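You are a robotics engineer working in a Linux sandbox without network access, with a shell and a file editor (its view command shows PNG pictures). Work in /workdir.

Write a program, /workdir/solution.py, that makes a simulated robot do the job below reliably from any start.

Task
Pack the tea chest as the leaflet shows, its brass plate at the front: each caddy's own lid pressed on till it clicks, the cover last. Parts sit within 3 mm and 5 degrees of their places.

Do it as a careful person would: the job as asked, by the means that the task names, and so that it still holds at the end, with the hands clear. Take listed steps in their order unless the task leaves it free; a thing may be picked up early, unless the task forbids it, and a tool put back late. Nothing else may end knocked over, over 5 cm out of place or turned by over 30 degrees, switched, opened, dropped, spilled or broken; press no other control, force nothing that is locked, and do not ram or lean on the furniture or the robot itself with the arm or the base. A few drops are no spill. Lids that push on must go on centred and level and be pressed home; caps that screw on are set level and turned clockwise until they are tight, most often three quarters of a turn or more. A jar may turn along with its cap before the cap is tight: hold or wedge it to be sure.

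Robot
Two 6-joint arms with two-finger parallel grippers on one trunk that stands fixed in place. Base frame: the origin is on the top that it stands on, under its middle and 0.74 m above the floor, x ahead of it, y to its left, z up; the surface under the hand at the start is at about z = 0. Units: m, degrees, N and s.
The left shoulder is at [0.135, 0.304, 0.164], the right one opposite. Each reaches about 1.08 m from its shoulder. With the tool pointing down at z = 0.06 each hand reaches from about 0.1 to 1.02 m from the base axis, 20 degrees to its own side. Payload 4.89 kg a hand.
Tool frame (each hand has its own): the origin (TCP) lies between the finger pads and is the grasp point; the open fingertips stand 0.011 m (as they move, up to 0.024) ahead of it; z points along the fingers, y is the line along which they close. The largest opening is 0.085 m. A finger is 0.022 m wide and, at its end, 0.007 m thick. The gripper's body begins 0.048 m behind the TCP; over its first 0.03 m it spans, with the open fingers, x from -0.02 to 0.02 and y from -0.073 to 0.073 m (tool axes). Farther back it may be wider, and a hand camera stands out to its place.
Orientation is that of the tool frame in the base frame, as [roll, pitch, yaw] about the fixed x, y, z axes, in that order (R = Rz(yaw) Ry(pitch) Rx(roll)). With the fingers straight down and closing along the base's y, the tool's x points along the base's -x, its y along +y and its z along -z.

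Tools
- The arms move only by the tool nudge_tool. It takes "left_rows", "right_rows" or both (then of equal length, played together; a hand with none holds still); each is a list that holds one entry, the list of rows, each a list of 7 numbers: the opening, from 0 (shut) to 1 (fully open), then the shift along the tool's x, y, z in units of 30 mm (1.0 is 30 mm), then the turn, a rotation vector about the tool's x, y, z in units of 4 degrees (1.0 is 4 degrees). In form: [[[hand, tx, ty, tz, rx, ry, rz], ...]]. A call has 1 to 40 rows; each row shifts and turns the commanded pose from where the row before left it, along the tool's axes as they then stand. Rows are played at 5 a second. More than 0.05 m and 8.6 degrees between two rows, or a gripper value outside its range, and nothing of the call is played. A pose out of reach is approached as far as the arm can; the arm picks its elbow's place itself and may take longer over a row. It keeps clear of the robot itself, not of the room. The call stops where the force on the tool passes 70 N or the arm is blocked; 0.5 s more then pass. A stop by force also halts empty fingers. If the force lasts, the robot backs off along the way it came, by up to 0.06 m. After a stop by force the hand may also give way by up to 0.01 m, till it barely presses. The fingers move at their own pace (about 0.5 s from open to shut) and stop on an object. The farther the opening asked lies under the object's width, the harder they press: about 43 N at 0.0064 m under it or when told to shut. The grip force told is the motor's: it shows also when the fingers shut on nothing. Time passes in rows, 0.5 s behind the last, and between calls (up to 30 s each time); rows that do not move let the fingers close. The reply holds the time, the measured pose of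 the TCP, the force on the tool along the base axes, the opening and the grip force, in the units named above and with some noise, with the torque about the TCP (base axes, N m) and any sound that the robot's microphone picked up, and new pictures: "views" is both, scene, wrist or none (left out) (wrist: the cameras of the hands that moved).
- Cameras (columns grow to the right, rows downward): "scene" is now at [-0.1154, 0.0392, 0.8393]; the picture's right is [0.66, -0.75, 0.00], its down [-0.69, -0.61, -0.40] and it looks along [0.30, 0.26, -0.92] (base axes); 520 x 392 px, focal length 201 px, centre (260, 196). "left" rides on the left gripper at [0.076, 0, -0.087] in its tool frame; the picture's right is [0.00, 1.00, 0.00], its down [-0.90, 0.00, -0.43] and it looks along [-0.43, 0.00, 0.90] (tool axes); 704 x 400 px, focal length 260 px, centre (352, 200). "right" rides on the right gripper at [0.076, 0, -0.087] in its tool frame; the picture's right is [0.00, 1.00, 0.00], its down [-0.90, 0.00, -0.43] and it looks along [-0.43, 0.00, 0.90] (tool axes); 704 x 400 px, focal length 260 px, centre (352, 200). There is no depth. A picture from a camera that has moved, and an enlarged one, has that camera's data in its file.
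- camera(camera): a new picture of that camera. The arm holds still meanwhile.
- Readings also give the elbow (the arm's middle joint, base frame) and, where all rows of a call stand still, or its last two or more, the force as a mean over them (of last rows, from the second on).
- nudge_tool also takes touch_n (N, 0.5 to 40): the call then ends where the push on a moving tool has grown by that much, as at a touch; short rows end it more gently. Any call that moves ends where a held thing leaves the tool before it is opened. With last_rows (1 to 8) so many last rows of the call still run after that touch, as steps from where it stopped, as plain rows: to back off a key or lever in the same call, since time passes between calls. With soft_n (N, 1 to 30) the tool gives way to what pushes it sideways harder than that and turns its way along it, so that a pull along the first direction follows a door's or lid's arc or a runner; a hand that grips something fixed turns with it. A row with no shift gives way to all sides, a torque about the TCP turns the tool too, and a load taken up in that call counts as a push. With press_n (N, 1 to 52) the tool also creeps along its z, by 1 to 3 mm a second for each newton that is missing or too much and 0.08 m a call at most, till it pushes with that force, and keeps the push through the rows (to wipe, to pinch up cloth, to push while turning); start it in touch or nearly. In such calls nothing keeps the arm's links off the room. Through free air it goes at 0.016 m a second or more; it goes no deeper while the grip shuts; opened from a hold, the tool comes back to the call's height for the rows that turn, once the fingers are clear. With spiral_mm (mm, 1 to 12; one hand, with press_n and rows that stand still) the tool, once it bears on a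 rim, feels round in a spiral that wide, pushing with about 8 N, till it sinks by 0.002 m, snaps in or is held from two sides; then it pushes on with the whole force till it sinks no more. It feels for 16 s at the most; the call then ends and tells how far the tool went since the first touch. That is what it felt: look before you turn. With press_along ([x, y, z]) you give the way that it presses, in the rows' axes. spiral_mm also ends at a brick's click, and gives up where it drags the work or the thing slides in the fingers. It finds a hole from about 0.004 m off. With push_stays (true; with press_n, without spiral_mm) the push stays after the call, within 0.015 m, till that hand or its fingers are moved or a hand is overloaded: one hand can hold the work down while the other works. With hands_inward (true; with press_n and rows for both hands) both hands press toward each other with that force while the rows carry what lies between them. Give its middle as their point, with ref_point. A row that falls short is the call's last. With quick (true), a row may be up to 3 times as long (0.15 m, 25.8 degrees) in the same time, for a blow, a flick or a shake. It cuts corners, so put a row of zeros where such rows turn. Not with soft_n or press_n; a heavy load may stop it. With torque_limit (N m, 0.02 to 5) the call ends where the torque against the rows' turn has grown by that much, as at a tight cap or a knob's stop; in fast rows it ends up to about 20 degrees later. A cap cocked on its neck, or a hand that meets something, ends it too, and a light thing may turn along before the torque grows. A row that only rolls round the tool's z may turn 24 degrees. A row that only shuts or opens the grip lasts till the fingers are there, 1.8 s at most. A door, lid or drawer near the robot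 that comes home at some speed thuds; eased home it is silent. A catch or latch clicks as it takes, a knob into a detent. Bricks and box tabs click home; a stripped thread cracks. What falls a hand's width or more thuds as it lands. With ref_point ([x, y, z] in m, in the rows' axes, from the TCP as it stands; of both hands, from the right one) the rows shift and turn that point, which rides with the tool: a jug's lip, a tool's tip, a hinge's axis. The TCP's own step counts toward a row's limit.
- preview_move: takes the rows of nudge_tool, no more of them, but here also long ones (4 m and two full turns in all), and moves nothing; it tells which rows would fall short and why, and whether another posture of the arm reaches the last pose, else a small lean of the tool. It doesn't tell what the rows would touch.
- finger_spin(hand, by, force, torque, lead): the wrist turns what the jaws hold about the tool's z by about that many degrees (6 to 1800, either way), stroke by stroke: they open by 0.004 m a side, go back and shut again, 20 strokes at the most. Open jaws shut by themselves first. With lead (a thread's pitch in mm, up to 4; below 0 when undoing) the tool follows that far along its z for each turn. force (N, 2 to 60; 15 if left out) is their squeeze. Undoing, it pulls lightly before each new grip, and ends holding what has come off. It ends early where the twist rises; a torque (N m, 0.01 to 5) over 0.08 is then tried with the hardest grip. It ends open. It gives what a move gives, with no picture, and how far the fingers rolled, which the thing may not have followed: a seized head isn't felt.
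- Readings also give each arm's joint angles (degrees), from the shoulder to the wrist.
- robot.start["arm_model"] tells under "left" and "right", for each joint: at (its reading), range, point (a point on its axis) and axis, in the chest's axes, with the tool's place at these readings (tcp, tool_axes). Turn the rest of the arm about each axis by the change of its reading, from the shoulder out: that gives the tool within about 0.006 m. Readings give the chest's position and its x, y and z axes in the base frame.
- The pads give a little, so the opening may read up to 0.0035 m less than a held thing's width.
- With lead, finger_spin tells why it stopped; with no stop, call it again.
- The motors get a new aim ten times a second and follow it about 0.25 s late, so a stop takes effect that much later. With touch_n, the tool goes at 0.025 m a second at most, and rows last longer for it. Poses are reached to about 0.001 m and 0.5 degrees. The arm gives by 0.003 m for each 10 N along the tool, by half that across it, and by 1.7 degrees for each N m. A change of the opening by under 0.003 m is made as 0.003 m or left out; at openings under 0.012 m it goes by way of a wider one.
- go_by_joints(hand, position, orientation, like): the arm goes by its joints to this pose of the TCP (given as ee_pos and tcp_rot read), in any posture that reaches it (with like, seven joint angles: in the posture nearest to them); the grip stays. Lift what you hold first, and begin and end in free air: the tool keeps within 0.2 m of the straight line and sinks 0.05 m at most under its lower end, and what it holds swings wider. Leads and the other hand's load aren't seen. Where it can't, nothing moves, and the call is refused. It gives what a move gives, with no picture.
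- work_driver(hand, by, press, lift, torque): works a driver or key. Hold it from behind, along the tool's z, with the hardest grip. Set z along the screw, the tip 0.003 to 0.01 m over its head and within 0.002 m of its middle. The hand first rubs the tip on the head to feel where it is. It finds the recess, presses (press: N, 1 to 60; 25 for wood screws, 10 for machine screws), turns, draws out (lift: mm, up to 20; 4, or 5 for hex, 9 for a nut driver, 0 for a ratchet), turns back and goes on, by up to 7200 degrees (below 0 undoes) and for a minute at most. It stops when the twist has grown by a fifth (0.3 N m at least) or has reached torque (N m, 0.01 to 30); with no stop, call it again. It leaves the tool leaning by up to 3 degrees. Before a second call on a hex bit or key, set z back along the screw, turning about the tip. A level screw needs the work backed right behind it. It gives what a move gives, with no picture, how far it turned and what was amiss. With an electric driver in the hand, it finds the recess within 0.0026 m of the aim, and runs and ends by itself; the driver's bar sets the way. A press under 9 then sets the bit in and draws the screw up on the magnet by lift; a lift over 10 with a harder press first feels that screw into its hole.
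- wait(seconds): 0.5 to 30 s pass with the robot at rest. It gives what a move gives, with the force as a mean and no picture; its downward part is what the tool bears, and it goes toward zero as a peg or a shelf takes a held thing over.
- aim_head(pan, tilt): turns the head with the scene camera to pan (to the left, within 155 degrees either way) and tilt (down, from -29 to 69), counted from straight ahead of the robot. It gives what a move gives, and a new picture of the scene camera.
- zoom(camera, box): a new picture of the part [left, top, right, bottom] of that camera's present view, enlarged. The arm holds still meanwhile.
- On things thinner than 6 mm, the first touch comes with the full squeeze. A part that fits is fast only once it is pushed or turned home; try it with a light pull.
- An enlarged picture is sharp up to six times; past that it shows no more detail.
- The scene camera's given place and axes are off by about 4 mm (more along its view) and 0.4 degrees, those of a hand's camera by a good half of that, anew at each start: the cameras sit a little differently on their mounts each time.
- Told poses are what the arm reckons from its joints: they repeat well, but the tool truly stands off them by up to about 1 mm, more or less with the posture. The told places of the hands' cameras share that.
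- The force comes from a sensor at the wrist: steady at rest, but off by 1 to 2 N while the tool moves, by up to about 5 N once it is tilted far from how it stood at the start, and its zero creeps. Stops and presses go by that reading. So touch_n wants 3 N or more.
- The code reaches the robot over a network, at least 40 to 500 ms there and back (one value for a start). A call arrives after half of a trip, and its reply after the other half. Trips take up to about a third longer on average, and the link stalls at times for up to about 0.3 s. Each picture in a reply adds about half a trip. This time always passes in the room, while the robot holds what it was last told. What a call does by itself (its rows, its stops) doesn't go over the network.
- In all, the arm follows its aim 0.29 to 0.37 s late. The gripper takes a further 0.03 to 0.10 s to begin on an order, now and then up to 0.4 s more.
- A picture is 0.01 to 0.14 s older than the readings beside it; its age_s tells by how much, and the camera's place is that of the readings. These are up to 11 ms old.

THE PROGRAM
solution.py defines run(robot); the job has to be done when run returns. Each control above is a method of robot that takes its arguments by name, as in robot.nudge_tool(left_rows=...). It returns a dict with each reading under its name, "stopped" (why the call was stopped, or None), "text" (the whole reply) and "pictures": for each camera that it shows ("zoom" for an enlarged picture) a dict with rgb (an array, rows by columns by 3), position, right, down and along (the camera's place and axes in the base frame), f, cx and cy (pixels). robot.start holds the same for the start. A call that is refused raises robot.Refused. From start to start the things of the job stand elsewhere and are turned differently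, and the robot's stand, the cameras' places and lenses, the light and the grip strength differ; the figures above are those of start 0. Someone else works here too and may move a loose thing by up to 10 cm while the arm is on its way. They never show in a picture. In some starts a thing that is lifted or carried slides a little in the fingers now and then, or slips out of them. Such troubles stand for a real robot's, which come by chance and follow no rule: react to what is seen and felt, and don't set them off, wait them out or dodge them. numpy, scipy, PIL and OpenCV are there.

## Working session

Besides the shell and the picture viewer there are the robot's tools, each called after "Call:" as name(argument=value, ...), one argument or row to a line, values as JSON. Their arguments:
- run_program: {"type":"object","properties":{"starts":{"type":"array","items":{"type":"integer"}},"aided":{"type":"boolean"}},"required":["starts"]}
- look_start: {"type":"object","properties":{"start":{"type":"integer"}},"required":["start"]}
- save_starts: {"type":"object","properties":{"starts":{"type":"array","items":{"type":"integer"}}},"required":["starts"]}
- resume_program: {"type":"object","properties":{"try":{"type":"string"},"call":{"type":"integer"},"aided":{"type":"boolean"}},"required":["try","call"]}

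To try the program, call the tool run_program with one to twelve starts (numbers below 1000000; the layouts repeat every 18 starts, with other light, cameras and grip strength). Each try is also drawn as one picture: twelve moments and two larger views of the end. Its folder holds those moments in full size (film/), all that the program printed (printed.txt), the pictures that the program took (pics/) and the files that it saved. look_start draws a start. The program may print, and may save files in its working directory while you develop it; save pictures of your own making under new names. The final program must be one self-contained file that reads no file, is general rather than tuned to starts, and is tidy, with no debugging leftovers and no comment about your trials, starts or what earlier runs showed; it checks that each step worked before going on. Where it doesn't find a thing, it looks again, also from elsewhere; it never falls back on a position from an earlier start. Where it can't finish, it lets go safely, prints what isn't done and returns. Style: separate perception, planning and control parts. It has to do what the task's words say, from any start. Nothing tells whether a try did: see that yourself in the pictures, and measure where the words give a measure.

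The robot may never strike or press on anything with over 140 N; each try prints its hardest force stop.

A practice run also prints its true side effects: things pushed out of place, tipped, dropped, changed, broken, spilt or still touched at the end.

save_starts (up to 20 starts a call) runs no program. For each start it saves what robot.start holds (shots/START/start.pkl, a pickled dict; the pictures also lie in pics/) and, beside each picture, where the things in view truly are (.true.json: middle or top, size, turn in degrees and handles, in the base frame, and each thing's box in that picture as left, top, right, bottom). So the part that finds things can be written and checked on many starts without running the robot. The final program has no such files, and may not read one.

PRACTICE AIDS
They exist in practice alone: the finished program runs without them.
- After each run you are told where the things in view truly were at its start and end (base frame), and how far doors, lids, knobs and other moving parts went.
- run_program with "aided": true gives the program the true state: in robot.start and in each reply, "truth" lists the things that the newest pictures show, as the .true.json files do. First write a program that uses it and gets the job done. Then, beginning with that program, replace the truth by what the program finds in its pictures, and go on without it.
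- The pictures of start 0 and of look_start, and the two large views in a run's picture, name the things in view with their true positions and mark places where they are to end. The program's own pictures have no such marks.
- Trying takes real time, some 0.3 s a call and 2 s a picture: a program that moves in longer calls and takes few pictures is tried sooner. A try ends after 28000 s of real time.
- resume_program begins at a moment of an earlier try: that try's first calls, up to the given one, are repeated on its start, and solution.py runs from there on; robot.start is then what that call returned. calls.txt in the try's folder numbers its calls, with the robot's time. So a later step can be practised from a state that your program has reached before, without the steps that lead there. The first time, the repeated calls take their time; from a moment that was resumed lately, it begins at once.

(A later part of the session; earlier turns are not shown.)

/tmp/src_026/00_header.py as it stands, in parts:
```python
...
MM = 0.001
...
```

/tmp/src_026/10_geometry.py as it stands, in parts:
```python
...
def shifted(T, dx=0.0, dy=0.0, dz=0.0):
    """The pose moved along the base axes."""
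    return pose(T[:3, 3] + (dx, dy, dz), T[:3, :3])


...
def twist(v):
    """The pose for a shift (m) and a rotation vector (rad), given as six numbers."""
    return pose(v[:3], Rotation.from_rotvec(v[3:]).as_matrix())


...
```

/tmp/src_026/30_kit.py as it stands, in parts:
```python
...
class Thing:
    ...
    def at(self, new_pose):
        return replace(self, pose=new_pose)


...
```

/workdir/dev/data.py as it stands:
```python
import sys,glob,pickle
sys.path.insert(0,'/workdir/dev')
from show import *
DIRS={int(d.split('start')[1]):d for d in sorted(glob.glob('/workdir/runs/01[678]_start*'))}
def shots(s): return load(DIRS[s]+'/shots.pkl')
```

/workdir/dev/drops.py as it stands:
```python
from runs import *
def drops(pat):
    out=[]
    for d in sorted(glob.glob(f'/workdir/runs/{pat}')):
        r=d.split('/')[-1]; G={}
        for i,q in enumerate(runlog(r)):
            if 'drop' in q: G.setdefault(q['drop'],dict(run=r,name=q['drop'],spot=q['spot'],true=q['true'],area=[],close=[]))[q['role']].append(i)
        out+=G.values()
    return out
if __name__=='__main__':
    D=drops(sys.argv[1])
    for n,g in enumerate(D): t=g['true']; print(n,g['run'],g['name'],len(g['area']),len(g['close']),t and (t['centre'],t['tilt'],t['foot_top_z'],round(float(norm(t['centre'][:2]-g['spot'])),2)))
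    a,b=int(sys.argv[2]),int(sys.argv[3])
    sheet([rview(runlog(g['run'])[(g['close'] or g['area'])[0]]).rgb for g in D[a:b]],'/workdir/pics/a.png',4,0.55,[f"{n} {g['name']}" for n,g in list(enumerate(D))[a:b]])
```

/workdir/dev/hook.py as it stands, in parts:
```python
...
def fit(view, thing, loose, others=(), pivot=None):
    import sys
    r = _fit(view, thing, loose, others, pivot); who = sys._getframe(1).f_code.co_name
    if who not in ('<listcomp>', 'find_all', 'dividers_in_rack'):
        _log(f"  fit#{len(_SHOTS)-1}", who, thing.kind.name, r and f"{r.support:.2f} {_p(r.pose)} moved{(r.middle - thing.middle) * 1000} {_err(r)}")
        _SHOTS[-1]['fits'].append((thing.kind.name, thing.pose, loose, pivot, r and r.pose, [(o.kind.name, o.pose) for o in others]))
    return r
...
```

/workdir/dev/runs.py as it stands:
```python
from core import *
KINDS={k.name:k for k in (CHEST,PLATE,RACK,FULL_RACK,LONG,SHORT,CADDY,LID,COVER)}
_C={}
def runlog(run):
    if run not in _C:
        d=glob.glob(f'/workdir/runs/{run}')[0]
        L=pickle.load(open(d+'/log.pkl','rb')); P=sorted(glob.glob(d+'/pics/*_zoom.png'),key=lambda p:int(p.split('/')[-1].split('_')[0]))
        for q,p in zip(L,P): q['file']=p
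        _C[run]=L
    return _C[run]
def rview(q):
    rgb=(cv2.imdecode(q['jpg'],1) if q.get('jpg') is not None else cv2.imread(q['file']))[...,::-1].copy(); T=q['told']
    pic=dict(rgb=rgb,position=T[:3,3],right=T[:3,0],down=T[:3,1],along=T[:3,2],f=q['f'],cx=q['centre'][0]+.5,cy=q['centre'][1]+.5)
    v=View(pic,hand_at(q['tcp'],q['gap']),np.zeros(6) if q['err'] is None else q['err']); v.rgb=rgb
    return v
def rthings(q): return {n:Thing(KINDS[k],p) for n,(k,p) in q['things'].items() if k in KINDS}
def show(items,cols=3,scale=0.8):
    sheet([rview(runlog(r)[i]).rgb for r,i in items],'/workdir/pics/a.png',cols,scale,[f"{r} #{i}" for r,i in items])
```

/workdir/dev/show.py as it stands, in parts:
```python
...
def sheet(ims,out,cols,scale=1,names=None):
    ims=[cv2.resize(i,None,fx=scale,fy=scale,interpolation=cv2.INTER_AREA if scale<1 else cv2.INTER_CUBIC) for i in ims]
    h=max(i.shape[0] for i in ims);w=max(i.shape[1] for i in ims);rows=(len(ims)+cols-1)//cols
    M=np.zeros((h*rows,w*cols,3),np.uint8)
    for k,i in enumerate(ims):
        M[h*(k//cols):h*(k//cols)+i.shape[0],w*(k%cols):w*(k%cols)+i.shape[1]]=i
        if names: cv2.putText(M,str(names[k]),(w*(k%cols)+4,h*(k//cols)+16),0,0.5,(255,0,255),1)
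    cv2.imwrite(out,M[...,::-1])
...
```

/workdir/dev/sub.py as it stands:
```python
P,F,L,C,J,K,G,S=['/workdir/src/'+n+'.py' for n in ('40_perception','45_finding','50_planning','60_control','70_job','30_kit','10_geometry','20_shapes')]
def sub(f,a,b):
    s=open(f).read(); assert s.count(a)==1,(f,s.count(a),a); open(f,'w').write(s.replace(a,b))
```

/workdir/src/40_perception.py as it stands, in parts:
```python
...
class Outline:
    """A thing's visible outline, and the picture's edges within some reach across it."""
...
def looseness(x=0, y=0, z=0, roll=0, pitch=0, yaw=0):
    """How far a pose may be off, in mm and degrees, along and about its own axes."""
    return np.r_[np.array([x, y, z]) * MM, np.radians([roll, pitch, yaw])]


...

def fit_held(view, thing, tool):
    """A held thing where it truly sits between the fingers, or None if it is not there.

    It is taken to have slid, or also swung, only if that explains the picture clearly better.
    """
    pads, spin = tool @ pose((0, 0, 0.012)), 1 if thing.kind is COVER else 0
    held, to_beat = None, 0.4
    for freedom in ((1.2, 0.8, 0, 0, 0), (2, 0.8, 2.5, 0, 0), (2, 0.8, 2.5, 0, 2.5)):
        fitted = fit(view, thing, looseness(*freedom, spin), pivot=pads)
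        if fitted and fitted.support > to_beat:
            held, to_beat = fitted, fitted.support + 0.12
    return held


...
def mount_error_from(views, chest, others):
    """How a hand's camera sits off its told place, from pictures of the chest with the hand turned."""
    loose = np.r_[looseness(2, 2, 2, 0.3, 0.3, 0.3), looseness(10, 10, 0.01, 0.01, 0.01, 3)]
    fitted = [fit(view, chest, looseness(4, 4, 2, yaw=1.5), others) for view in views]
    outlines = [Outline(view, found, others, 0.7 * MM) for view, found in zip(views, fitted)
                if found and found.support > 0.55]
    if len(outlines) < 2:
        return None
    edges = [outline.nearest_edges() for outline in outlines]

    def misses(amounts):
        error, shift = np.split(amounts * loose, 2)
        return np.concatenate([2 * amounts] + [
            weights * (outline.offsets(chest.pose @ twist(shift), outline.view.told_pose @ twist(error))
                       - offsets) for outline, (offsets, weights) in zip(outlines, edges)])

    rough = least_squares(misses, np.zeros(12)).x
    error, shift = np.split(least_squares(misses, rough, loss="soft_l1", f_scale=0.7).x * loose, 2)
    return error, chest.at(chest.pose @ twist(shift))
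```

```bash
cd /workdir; sed -n '/grasp long/,$p' runs/030_start27/log.txt | head -90 | cut -c1-190 | sed 's/  */ /g'
```

```text
[46 59s] grasp long divider left chest
[48 63s] picture#14 left (338.5,671.3,105.1 y87.4 t0.1) f362
[48 63s] fit#14 refit long divider 0.84 (336.5,671.8,4.0 y-2.1 t0.0) moved[-1.3 0.5 0. ] err[-0.5 1.8 -0. ] dyaw -2.1 TILT 0 long
[50 67s] at (336.7,671.1,44.9 y87.9 t0.2) aim [336.5 671.8 44.9] F [ 0.1 -0.3 0.1] M [4. 1. 1.] 6
[51 68s] gap 0.0039
[51 68s] bring_over long divider 
[55 75s] picture#15 left (336.6,398.7,141.7 y-89.8 t0.4) f260
[55 75s] fit#15 fit_held long divider 0.54 (336.4,398.3,100.6 y-179.8 t0.4) moved[-0.4 0.3 -0. ] err[-0.7 -1.6 -0.4] dyaw 0.2 TILT 0 long
[55 75s] fit#15 fit_held long divider 0.56 (337.2,392.1,84.6 y-179.8 t0.4) moved[ 0.4 -5.9 -16. ] err[ 0.1 -7.8 -16.4] dyaw 0.2 TILT 0 long
[55 75s] fit#15 fit_held long divider 0.56 (337.5,392.8,83.8 y-179.8 t0.9) moved[ 0.7 -5.6 -16.8] err[ 0.4 -7.5 -17.2] dyaw 0.2 TILT 0 long
[55 75s] fit#15 refit chest 0.69 (338.5,435.0,1.6 y-2.1 t0.0) moved[1.8 1.2 1.6] 
[55 75s] set_down 
[57 78s] at (339.2,435.4,92.3 y-92.0 t0.1) aim [338.9 435.3 91.7] F [ 0.3 0.1 -0.2] M [3. 0. 1.]
[58 79s] at (339.4,433.4,85.2 y-92.0 t2.6) aim [338.9 433.2 85.4] F [ 0.2 -0.2 -0.2] M [3. 2. 1.]
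[59 80s] at (338.7,434.1,85.6 y-92.0 t2.6) aim [338.9 434.2 85.4] F [ 0.1 -0.5 -0.2] M [12. 3. 1.]
[60 82s] at (338.9,435.5,85.5 y-92.0 t2.6) aim [338.9 435.2 85.4] F [ 0. -0.6 -0.4] M [9. 3. 0.]
[61 83s] at (338.9,435.4,85.5 y-92.0 t2.6) aim [339. 436.2 85.4] F [ 0.1 -0.6 -0.4] M [9. 2. 0.]
[62 84s] at (339.4,436.6,85.2 y-92.0 t2.6) aim [339. 437.2 85.4] F [-0.1 -1. -0. ] M [11. 1. 0.]
[63 85s] at (339.2,437.4,85.4 y-92.0 t2.7) aim [339. 438.2 85.4] F [-0.3 -4.4 1.5] M [8. 3. 2.]
[64 87s] at (339.7,436.2,82.2 y-91.9 t0.1) aim [339. 436.3 81.4] F [ 0. -1.1 0.3] M [10. -4. -3.]
[65 88s] at (339.7,436.0,81.8 y-91.9 t0.4) aim [339. 436.3 80.2] F [ 0.1 -1.9 2.4] M [22. 2. -2.]
[66 89s] at (338.8,435.5,81.1 y-92.0 t0.3) aim [338.9 435.3 80.2] F [ 0.2 -0.9 1.8] M [13. -4. -2.]
[67 90s] at (338.4,435.5,81.1 y-92.1 t0.4) aim [338. 436.3 80.2] F [ 0.7 -3.8 3.3] M [20. -2. -7.]
[68 92s] at (339.8,435.9,80.9 y-91.7 t0.4) aim [340. 436.2 80.2] F [-1.6 -4.4 4. ] M [19. 5. 13.]
[69 93s] at (338.1,435.3,80.9 y-91.9 t0.1) aim [337.9 435.3 80.2] F [ 0. -0.3 -0.1] M [ 3. 0. -1.]
[70 94s] at (338.2,435.0,80.4 y-91.9 t0.4) aim [337.9 435.3 79. ] F [ 0. -1.5 2.2] M [17. 3. 0.]
[71 96s] at (337.2,434.8,80.0 y-92.0 t0.4) aim [336.9 435.3 79. ] F [ 0.7 -1.9 2.5] M [21. 3. -3.]
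[72 97s] at (338.8,434.8,80.0 y-91.6 t0.4) aim [338.9 435.3 79. ] F [-2.1 -3.5 3.7] M [20. 13. 18.]
[73 98s] at (336.6,434.7,79.9 y-92.2 t0.5) aim [335.9 435.4 79. ] F [ 1.5 -2.7 2.9] M [ 20. -6. -11.]
[74 99s] at (339.7,434.8,80.0 y-91.7 t0.2) aim [339.9 435.2 79. ] F [-2. -3.2 2.6] M [14. 3. 12.]
[75 101s] at (338.2,434.1,79.3 y-91.9 t0.1) aim [337.9 434.3 79. ] F [ 0.1 -0. -0.1] M [0. 3. 2.]
[76 102s] at (338.1,434.2,78.7 y-91.8 t0.1) aim [337.9 434.3 77.8] F [ 0.5 -0. 1.4] M [-13. 2. 7.]
[77 103s] at (338.3,434.2,78.4 y-91.8 t0.2) aim [337.9 434.3 76.6] F [ 0.4 -0.3 2.6] M [13. 0. 8.]
[78 104s] at (338.7,434.2,77.7 y-91.8 t0.3) aim [338.9 434.3 76.6] F [ 0.4 -0.7 2.1] M [16. -4. 8.]
[79 106s] at (338.1,434.5,77.6 y-91.7 t0.5) aim [336.9 434.3 76.6] F [ 2.6 -1.2 2.2] M [ 18. -14. 12.]
[80 107s] at (340.0,434.1,77.4 y-92.1 t0.1) aim [339.9 434.2 76.6] F [-1.2 -0.5 0.9] M [ 8. 1. -7.]
[81 108s] at (340.2,434.1,76.4 y-92.1 t0.3) aim [339.9 434.2 75.4] F [-0.2 -0.8 1.6] M [ 17. -5. -12.]
[82 110s] stopped stopped in row 1 (left hand): the force on the tool changed by as much as was asked; the commanded pose now li heard None gap 0.0039 0.0853
[82 110s] at (340.2,433.6,72.2 y-91.9 t0.1) aim [339.9 434.2 51.7] F [ 0.2 -0.1 -4.7] M [ 2. 2. -1.] 5
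[83 111s] at (339.8,434.6,71.4 y-91.9 t0.1) aim [339.9 434.2 70.2] F [ 0.1 -0.2 -0.5] M [ 7. -4. 2.]
[84 112s] at (340.1,434.5,69.4 y-92.2 t0.2) aim [339.9 434.2 68.2] F [ 0.9 -0.2 0. ] M [ 1. -10. 11.]
[85 113s] at (340.2,434.6,67.8 y-92.2 t0.2) aim [339.9 434.2 66.2] F [1.1 0.3 0.6] M [-4. -5. 7.]
[86 115s] at (340.2,434.6,66.8 y-92.3 t0.1) aim [339.9 434.2 64.2] F [-0.4 -0.1 4. ] M [-1. -2. 6.]
[86 115s] SETBACK set_down it came to rest 16 mm above its seat
[86 115s] SETBACK install it came to rest 16 mm above its seat
[87 116s] at (340.1,434.5,127.1 y-92.3 t0.1) aim [339.9 434.2 125.9] F [-0.6 -0.2 -0.5] M [-3. 1. -1.]
[87 116s] install long divider
[87 116s] bring_over long divider 
[90 118s] picture#16 left (337.7,399.8,141.0 y-91.8 t0.1) f260
[90 118s] fit#16 fit_held long divider 0.55 (337.0,400.2,99.9 y178.2 t0.1) moved[-0.2 0.6 0. ] err[-0.9 -0.8 -0.1] dyaw 0.2 TILT 5 long
[90 118s] fit#16 fit_held long divider 0.51 (337.2,398.5,98.5 y178.2 t0.1) moved[-0. -1.1 -1.4] err[-0.8 -2.5 -1.5] dyaw 0.2 TILT 5 long
[90 118s] fit#16 fit_held long divider 0.44 (337.1,408.4,106.4 y178.2 t12.6) moved[-0.3 4. 6. ] err[-1. 2.6 5.9] dyaw 0.2 TILT 5 long
[90 118s] fit#16 refit chest 0.71 (337.8,436.4,1.5 y-1.6 t0.0) moved[-0.7 1.3 -0.1] 
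[90 118s] set_down 
[92 121s] at (337.7,435.9,92.2 y-91.8 t0.1) aim [338.4 436. 91.6] F [ 0.1 -0.1 -0.3] M [6. 0. 0.]
[93 122s] at (338.2,438.3,85.9 y-91.8 t2.7) aim [338.5 438. 85.3] F [ 0.2 0.1 -0.1] M [3. 1. 0.]
[94 124s] at (338.2,437.2,85.5 y-91.8 t2.7) aim [338.4 437. 85.3] F [-0. -0.1 -0.2] M [ 5. -1. 0.]
[95 125s] at (338.7,436.5,85.4 y-91.8 t2.7) aim [338.4 436. 85.3] F [-0. -0.1 -0.2] M [ 3. 2. -1.]
[96 126s] at (337.8,435.8,85.4 y-91.8 t2.7) aim [338.4 435. 85.3] F [ 0.1 0.1 -0.3] M [2. 4. 1.]
[97 127s] at (337.8,434.3,85.2 y-91.8 t2.7) aim [338.4 434. 85.3] F [ 0.1 0. -0.2] M [2. 4. 0.]
[98 129s] at (338.3,433.7,85.2 y-91.8 t2.7) aim [338.3 433. 85.3] F [-0.1 0.1 -0.2] M [ 3. -3. -1.]
[99 130s] at (338.3,432.8,85.5 y-91.8 t2.9) aim [338.3 432. 85.3] F [0.1 2.8 0.5] M [ 9. -2. -2.]
[100 131s] at (338.3,434.5,81.7 y-91.4 t0.1) aim [338.4 434. 81.3] F [-0.2 0.9 -0.2] M [ 9. 2. -1.]
[101 132s] at (338.5,434.8,80.9 y-91.4 t0.1) aim [338.4 434. 80.1] F [-0.1 0.7 0.4] M [3. 3. 0.]
[102 134s] at (338.6,434.3,78.7 y-91.4 t0.1) aim [338.4 434. 78.9] F [-0. -0.3 -0.2] M [ 3. -1. 2.]
[103 135s] at (338.4,434.5,77.5 y-91.4 t0.1) aim [338.4 434. 77.7] F [-0.1 -0.3 -0. ] M [ 3. -3. 1.]
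[104 136s] at (338.5,434.5,76.4 y-91.4 t0.1) aim [338.4 434. 76.5] F [-0.2 -0.3 0. ] M [ 7. -1. 2.]
[105 138s] at (338.6,434.6,75.2 y-91.4 t0.1) aim [338.4 434. 75.3] F [-0.1 -0.4 0.2] M [ 5. -1. 0.]
[106 139s] stopped stopped in row 1 (left hand): the force on the tool changed by as much as was asked; the commanded pose now li heard None gap 0.0039 0.0853
[106 139s] at (338.8,434.3,74.4 y-91.4 t0.2) aim [338.4 434. 51.6] F [ 0.1 -0.2 -0.4] M [ 4. 2. -1.] 5
[107 140s] at (338.1,433.6,72.2 y-91.6 t0.2) aim [338.4 434. 72.4] F [ 1.6 -0.1 0.6] M [ 1. -11. 16.]
[108 141s] at (337.8,433.9,71.1 y-91.6 t0.6) aim [338.4 434. 70.4] F [ 0.8 -2.7 3.1] M [20. -3. 14.]
[108 141s] SETBACK set_down it came to rest 21 mm above its seat
[108 141s] SETBACK install it came to rest 21 mm above its seat
[109 143s] at (337.7,434.1,125.8 y-91.9 t0.4) aim [338.4 434. 125.9] F [-0.5 -0.4 -0.3] M [ 5. 0. -2.]
[109 143s] install long divider
[109 143s] put_back
[110 149s] set_down 
[112 152s] at (336.1,671.8,67.2 y88.7 t0.2) aim [336.5 672.1 67.1] F [-0.2 -0. -0.2] M [ 4. -5. 2.]
[113 153s] at (336.3,671.8,59.1 y88.7 t0.2) aim [336.4 672.1 59.1] F [-0.2 -0.1 -0.1] M [ 0. -2. 1.]
[114 154s] at (336.2,671.8,57.7 y88.7 t0.2) aim [336.4 672.1 57.9] F [-0.4 -0.2 -0. ] M [ 5. -4. 0.]
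[115 155s] at (336.4,671.8,56.8 y88.7 t0.2) aim [336.4 672.1 56.7] F [ 0. -0. 0.2] M [ 1. -10. 0.]
[116 157s] at (336.6,671.9,55.7 y88.7 t0.2) aim [336.4 672.1 55.5] F [0.6 0.1 0.5] M [ 3. -6. 0.]
[117 158s] stopped stopped in row 1 (left hand): the force on the tool changed by as much as was asked; the commanded pose now li heard None gap 0.0039 0.0853
[117 158s] at (336.4,671.7,54.8 y88.7 t0.2) aim [336.4 672.1 46.1] F [ 0.3 -0.1 0.2] M [ 1. -2. 1.] 5
[118 159s] at (336.5,671.8,54.7 y88.4 t0.2) aim [336.4 672.1 52.8] F [-0. -0.6 2.8] M [-7. 2. 14.]
[119 160s] at (336.5,672.0,54.5 y88.4 t0.4) aim [336.4 672.1 50.8] F [-1. -1.4 8.3] M [-24. 7. 13.]
[119 160s] SETBACK set_down it came to rest 9 mm above its seat
[119 160s] SETBACK put_back it came to rest 9 mm above its seat
[119 160s] SETBACK install it came to rest 9 mm above its seat
```

```bash
cd /workdir; for r in 029 030; do sed -n '1,/grasp long/p' runs/${r}_start27/log.txt | grep -v preview | tail -18 | cut -c1-150 | sed 's/  */ /g'; done; cd dev; python3 -c "
from runs import *
np.set_printoptions(precision=2)
for r in sorted(glob.glob('/workdir/runs/0[23][90]*')):
    r=r.split('/')[-1]; E={}
    if r<'029': continue
    for q in runlog(r):
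        if q['err'] is not None: E[q['side']]=np.r_[q['err'][:3]*1000,np.degrees(q['err'][3:])]
    print(r,*[f'{k[0]} {v}' for k,v in E.items()])
show([('030_start27',i) for i in (6,7,8,12,13,15)],3,0.66)"
```

```text
[27 39s] picture#7 left (278.3,0.2,360.2 y0.1 t0.3) f428
[31 47s] picture#8 right (341.5,-449.8,359.3 y0.1 t0.1) f428
[34 52s] picture#9 right (420.4,200.2,359.8 y0.1 t0.2) f428
[38 61s] picture#10 left (320.4,433.6,154.9 y-0.2 t0.1) f574
[41 64s] picture#11 left (328.8,449.0,154.7 y-59.8 t0.1) f361
[44 68s] picture#12 left (328.8,418.8,154.8 y59.8 t0.1) f362
[44 68s] fit#12 mount_error_from chest 0.58 (337.0,433.1,-1.5 y-0.0 t0.0) moved[ 0. -0.8 -1.5] 
[44 68s] fit#12 mount_error_from chest 0.94 (336.3,436.4,5.9 y0.0 t0.0) moved[-0.7 2.5 5.9] 
[44 68s] fit#12 mount_error_from chest 0.95 (335.6,435.5,6.1 y0.0 t0.0) moved[-1.4 1.6 6.1] 
[47 72s] picture#13 left (288.1,433.8,151.3 y-0.1 t15.0) f620
[50 75s] picture#14 left (281.6,672.3,158.0 y0.4 t0.1) f620
[50 75s] install long divider
[50 75s] examine long divider
[53 76s] picture#15 left (319.6,670.1,160.3 y-0.1 t0.2) f620
[53 76s] fit#15 refit long divider 0.71 (336.6,670.7,4.0 y0.0 t0.0) moved[-0.5 -0. 0. ] err[-0.4 0.7 0. ] dyaw 0.0 TILT 0 long
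[53 76s] plan long divider 
[54 76s] -> left pick (336.6,670.7,44.9 y90.0 t0.0) drop (337.0,433.9,48.9 y89.9 t0.0) w 0.004
[54 76s] grasp long divider left chest
[21 31s] picture#5 left (340.1,620.0,360.1 y0.1 t0.2) f428
[24 35s] picture#6 left (339.6,419.8,359.6 y0.1 t0.2) f428
[27 39s] picture#7 left (319.6,434.1,155.3 y0.1 t0.2) f575
[30 42s] picture#8 left (328.0,449.2,154.9 y-60.1 t0.4) f362
[33 46s] picture#9 left (327.9,418.8,155.4 y59.8 t0.4) f362
[33 46s] fit#9 mount_error_from chest 0.61 (337.1,439.7,-1.5 y-0.0 t0.0) moved[ 0.4 5.8 -1.5] 
[33 46s] fit#9 mount_error_from chest 0.67 (335.7,436.6,-4.8 y0.0 t0.0) moved[-1. 2.8 -4.8] 
[33 46s] fit#9 mount_error_from chest 0.95 (335.7,435.4,6.0 y-0.0 t0.0) moved[-1. 1.6 6. ] 
[36 50s] picture#10 left (288.0,433.6,150.8 y0.0 t15.0) f620
[39 53s] picture#11 left (281.3,673.0,158.8 y0.1 t0.0) f620
[42 56s] picture#12 left (290.1,688.4,158.2 y-59.4 t0.2) f537
[42 56s] install long divider
[42 56s] examine long divider
[45 59s] picture#13 left (320.2,670.1,160.6 y-2.3 t0.0) f620
[45 59s] fit#13 refit long divider 0.64 (337.8,671.3,4.0 y-2.6 t0.0) moved[-0.1 2.4 0. ] err[ 0.8 1.3 -0. ] dyaw -2.6 TILT 0 long
[45 59s] plan long divider 
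[46 59s] -> left pick (337.8,671.3,44.9 y87.4 t0.0) drop (336.7,433.8,48.9 y-90.0 t0.0) w 0.004
[46 59s] grasp long divider left chest
029_start19 l [-1.31  0.42 -0.27  0.16 -0.12  0.07]
029_start20 l [ 0.82 -0.95  2.82  0.18 -0.05 -0.09]
029_start21 l [ 3.05 -1.53  1.47  0.11  0.21  0.  ]
029_start23 r [-2.15  1.46  4.89 -0.08  0.13  0.02] l [-0.87 -0.37 -1.38  0.22 -0.04 -0.03]
029_start24 l [ 0.05  1.19  1.19  0.02 -0.03  0.  ] r [-2.32  0.87  6.8  -0.08  0.49 -0.  ]
029_start25 l [-0.05 -0.03  5.16  0.15  0.31  0.03]
029_start26 l [-1.49 -3.09  2.58 -0.06  0.01 -0.18]
029_start27 l [-0.68 -1.6   5.01  0.07  0.07  0.05]
029_start28 l [ 0.34  0.29  4.34  0.22  0.01 -0.05]
029_start29 l [ 0.65 -0.82 -1.2  -0.04  0.15  0.02]
030_start19 l [-1.3   0.2  -0.22  0.11 -0.12  0.04] r [ 0.08 -0.53 -0.11  0.15 -0.06 -0.02]
030_start20 l [ 1.16 -0.97  2.78  0.19 -0.15  0.04] r [ 2.75 -0.23  5.39  0.13 -0.41 -0.01]
030_start22 l [-2.48 -0.2   1.49  0.15  0.49  0.  ]
030_start24 l [ 0.08  1.63  1.17  0.1  -0.05 -0.06] r [-0.95  1.78  6.54  0.08  0.2   0.07]
030_start25 l [-0.14  0.19  5.14  0.19  0.31 -0.04] r [ 0.79 -1.45  4.25 -0.08 -0.17 -0.07]
030_start27 l [-0.1  -4.52  2.81 -0.89 -0.07  2.34]
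030_start28 l [ 0.53  0.53  4.25  0.25 -0.05  0.01] r [ 0.23  0.38 -2.05 -0.13 -0.23 -0.01]
030_start35 l [ 0.61 -1.04 -2.87  0.15 -0.22 -0.15]
```

View /workdir/pics/a.png

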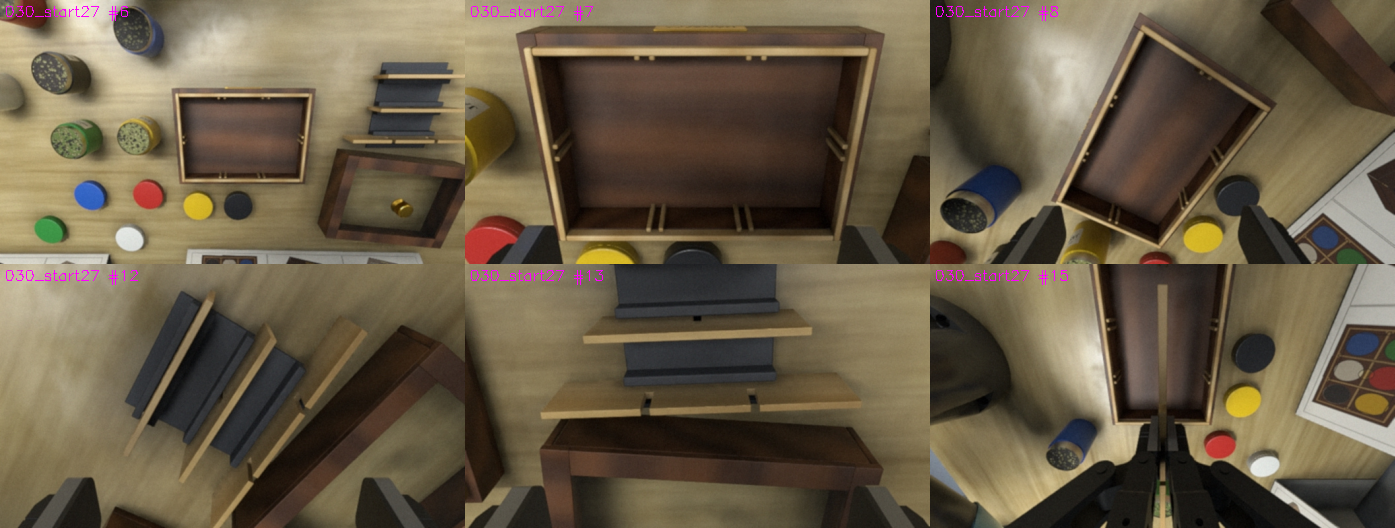

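```bash
cd /workdir; python3 - <<'E'
import sys; sys.path.insert(0,'dev')
from sub import *
sub(P,'''    fitted = [fit(view, chest, looseness(4, 4, 2, yaw=1.5), others) for view in views]
    outlines = [Outline(view, found, others, 0.7 * MM) for view, found in zip(views, fitted)
                if found and found.support > 0.55]
    if len(outlines) < 2:
''','''    guesses = [chest.at(shifted(chest.pose, dz=dz * MM)) for dz in range(-6, 10, 3)]
    fitted = [best_of(fit(view, guess, looseness(4, 4, 1.5, yaw=1.5), others) for guess in guesses) for view in views]
    outlines = [Outline(view, found, others, 0.7 * MM) for view, found in zip(views, fitted)
                if found and found.support > 0.7]
    if len(outlines) < 2:
''')
sub(P,'''def fit_held(view''','''def best_of(fitted):
    """The best supported of some fitted things, or None."""
    return max(filter(None, fitted), key=lambda thing: thing.support, default=None)


def fit_held(view''')
E
cat > dev/t_cal2.py <<'E'
from runs import *
np.set_printoptions(precision=2)
_f=fit; S=[]
import core
for r in sorted(glob.glob('/workdir/runs/'+sys.argv[1])):
    r=r.split('/')[-1]; L=runlog(r)
    for i,q in enumerate(L):
        if q['fits'] and q['fits'][0][0]=='chest' and q['err'] is None and q.get('jpg') is not None:
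            vs=[rview(p) for p in L[i-2:i+1]]; T=rthings(q); ch=T.pop('chest'); O=list(T.values())
            t=time.time(); e,c=mount_error_from(vs,ch,O); t=time.time()-t
            for v in vs: v.pose=v.told_pose@twist(e)
            F=[fit(v,c,looseness(1,1,1,yaw=.5),O) for v in vs]
            print(r,q['side'][0],np.r_[e[:3]*1000,np.degrees(e[3:])],[round(f.support,2) for f in F],np.array([norm(f.place-c.place)*1000 for f in F]),f'{t:.1f}s')
E
cd dev; python3 t_cal2.py '0[23][90]_start[123]*' 2>&1 | grep -v "^020"
```

```text
029_start19 l [-1.31  0.41 -0.27  0.16 -0.12  0.07] [0.86, 0.89, 0.93] [0.01 0.3  0.37] 1.1s
029_start20 l [ 0.82 -0.95  2.82  0.18 -0.05 -0.09] [0.84, 0.88, 0.92] [0.06 0.11 0.12] 1.0s
029_start21 l [ 3.04 -1.52  1.47  0.11  0.21  0.  ] [0.87, 0.92, 0.95] [0.08 0.11 0.11] 1.1s
029_start23 r [-2.15  1.46  4.89 -0.08  0.13  0.02] [0.82, 0.94, 0.89] [0.23 0.39 0.26] 1.1s
029_start23 l [-0.87 -0.36 -1.38  0.23 -0.04 -0.02] [0.88, 0.91, 0.89] [0.09 0.17 0.31] 1.0s
029_start24 l [ 0.05  1.18  1.19  0.02 -0.03  0.  ] [0.84, 0.84, 0.89] [0.19 0.38 0.19] 1.1s
029_start24 r [-1.62  1.23  7.02  0.04  0.32 -0.1 ] [0.84, 0.87, 0.97] [0.19 0.21 0.35] 1.0s
029_start25 l [-0.06 -0.02  5.16  0.16  0.31  0.03] [0.84, 0.89, 0.93] [0.1  0.31 0.46] 1.1s
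029_start26 l [-1.49 -3.09  2.58 -0.06  0.01 -0.19] [0.85, 0.9, 0.95] [0.15 0.23 0.18] 1.1s
029_start27 l [ 0.07 -1.99  5.38  0.04 -0.12 -0.13] [0.75, 0.94, 0.94] [0.14 0.16 0.36] 1.1s
029_start28 l [ 0.34  0.29  4.34  0.22  0.01 -0.05] [0.88, 0.9, 0.96] [0.1  0.13 0.27] 1.1s
029_start29 l [ 0.65 -0.82 -1.2  -0.04  0.15  0.02] [0.78, 0.86, 0.96] [0.18 0.22 0.13] 1.1s
030_start19 l [-1.3   0.2  -0.22  0.11 -0.12  0.04] [0.85, 0.89, 0.93] [0.08 0.18 0.53] 1.1s
030_start19 r [ 0.08 -0.53 -0.11  0.15 -0.06 -0.02] [0.81, 0.94, 0.87] [0.13 0.37 0.51] 1.0s
030_start20 l [ 1.16 -0.97  2.78  0.19 -0.15  0.03] [0.84, 0.88, 0.93] [0.11 0.09 0.06] 1.1s
030_start20 r [ 1.62 -0.34  5.71  0.14 -0.12 -0.08] [0.83, 0.93, 0.91] [0.15 0.08 0.18] 1.1s
030_start22 l [-2.49 -0.2   1.49  0.15  0.49  0.01] [0.86, 0.9, 0.97] [0.22 0.33 0.22] 1.2s
030_start24 l [ 0.08  1.63  1.17  0.1  -0.05 -0.06] [0.85, 0.83, 0.95] [0.05 0.1  0.16] 1.1s
030_start24 r [-0.2   1.72  6.9   0.1   0.01  0.04] [0.84, 0.87, 0.96] [0.18 0.16 0.19] 1.2s
030_start25 l [-0.14  0.19  5.14  0.19  0.31 -0.04] [0.84, 0.89, 0.84] [0.09 0.3  0.2 ] 1.1s
030_start25 r [ 0.8  -1.45  4.25 -0.08 -0.17 -0.07] [0.86, 0.86, 0.93] [0.2  0.23 0.07] 1.1s
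030_start27 l [ 0.87 -2.12  5.34  0.04 -0.32  0.02] [0.74, 0.94, 0.95] [0.11 0.23 0.31] 1.2s
030_start28 l [ 0.52  0.54  4.25  0.25 -0.05  0.01] [0.85, 0.9, 0.89] [0.16 0.17 0.33] 1.1s
030_start28 r [ 0.25  0.4  -2.04 -0.13 -0.24 -0.01] [0.84, 0.85, 0.95] [0.21 0.19 0.38] 1.0s
030_start35 l [ 0.61 -1.03 -2.87  0.15 -0.22 -0.15] [0.86, 0.85, 0.89] [0.12 0.14 0.35] 1.1s
```

```bash
cd /workdir/dev; python3 - <<'E'
from drops import *
D=drops('029*')
for n,g in enumerate(D): t=g['true']; print(n,g['run'][9:],g['name'][:6],len(g['area']),len(g['close']),t and (t['centre'],t['tilt'],t['foot_top_z']))
ims=[rview(runlog(g['run'])[(g['close'] or g['area'])[0]]).rgb for g in D]+[rview(runlog(r)[-1]).rgb for r in ('030_start22','030_start35')]
sheet(ims,'/workdir/pics/a.png',5,0.45,list(range(len(ims))))
E
```

```text
0 19 long d 3 3 ([0.331, 0.422, 0.038], 108, [0.008, 0.069])
1 19 first  3 3 ([0.247, 0.619, 0.026], 1, [0.004, 0.048])
2 19 second 3 3 ([0.232, 0.63, 0.021], 43, [0.003, 0.038])
3 20 long d 3 3 ([0.29, 0.571, 0.019], 89, [0.0, 0.038])
4 20 first  3 3 ([0.289, 0.529, 0.034], 32, [0.005, 0.062])
5 20 second 3 3 ([0.453, 0.501, 0.002], 90, [0.0, 0.004])
6 21 long d 3 3 ([0.305, 0.029, 0.044], 90, [0.042, 0.046])
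7 21 first  3 3 ([0.229, 0.222, 0.024], 75, [0.017, 0.032])
8 21 second 3 3 ([0.152, 0.095, 0.002], 90, [0.0, 0.004])
9 23 long d 3 3 ([0.286, 0.144, 0.046], 15, [0.004, 0.089])
10 23 first  3 3 ([0.169, 0.125, 0.002], 90, [0.0, 0.004])
11 23 second 3 3 ([0.215, 0.181, 0.02], 90, [0.018, 0.022])
12 24 first  3 3 ([0.248, 0.22, 0.026], 0, [0.004, 0.048])
13 24 second 3 3 ([0.24, 0.12, 0.002], 90, [0.0, 0.004])
14 25 long d 3 3 ([0.287, 0.675, 0.026], 0, [0.004, 0.048])
15 25 first  3 3 ([0.32, 0.442, 0.033], 95, [0.008, 0.059])
16 25 second 3 3 ([0.314, 0.485, 0.033], 80, [0.008, 0.059])
17 26 long d 3 3 ([0.337, 0.269, 0.026], 0, [0.004, 0.048])
18 26 first  3 3 ([0.309, 0.234, 0.018], 55, [0.002, 0.035])
19 26 second 3 3 ([0.348, 0.0, 0.027], 144, [0.007, 0.047])
20 27 second 3 3 ([0.256, 0.667, 0.026], 0, [0.004, 0.048])
21 28 long d 3 3 ([0.281, 0.112, 0.017], 46, [0.0, 0.034])
22 28 first  3 3 ([0.221, 0.131, 0.031], 90, [0.0, 0.062])
23 28 second 3 3 ([0.202, 0.13, 0.032], 81, [0.0, 0.064])
24 29 second 3 3 ([0.278, 0.269, 0.02], 90, [0.018, 0.022])
```

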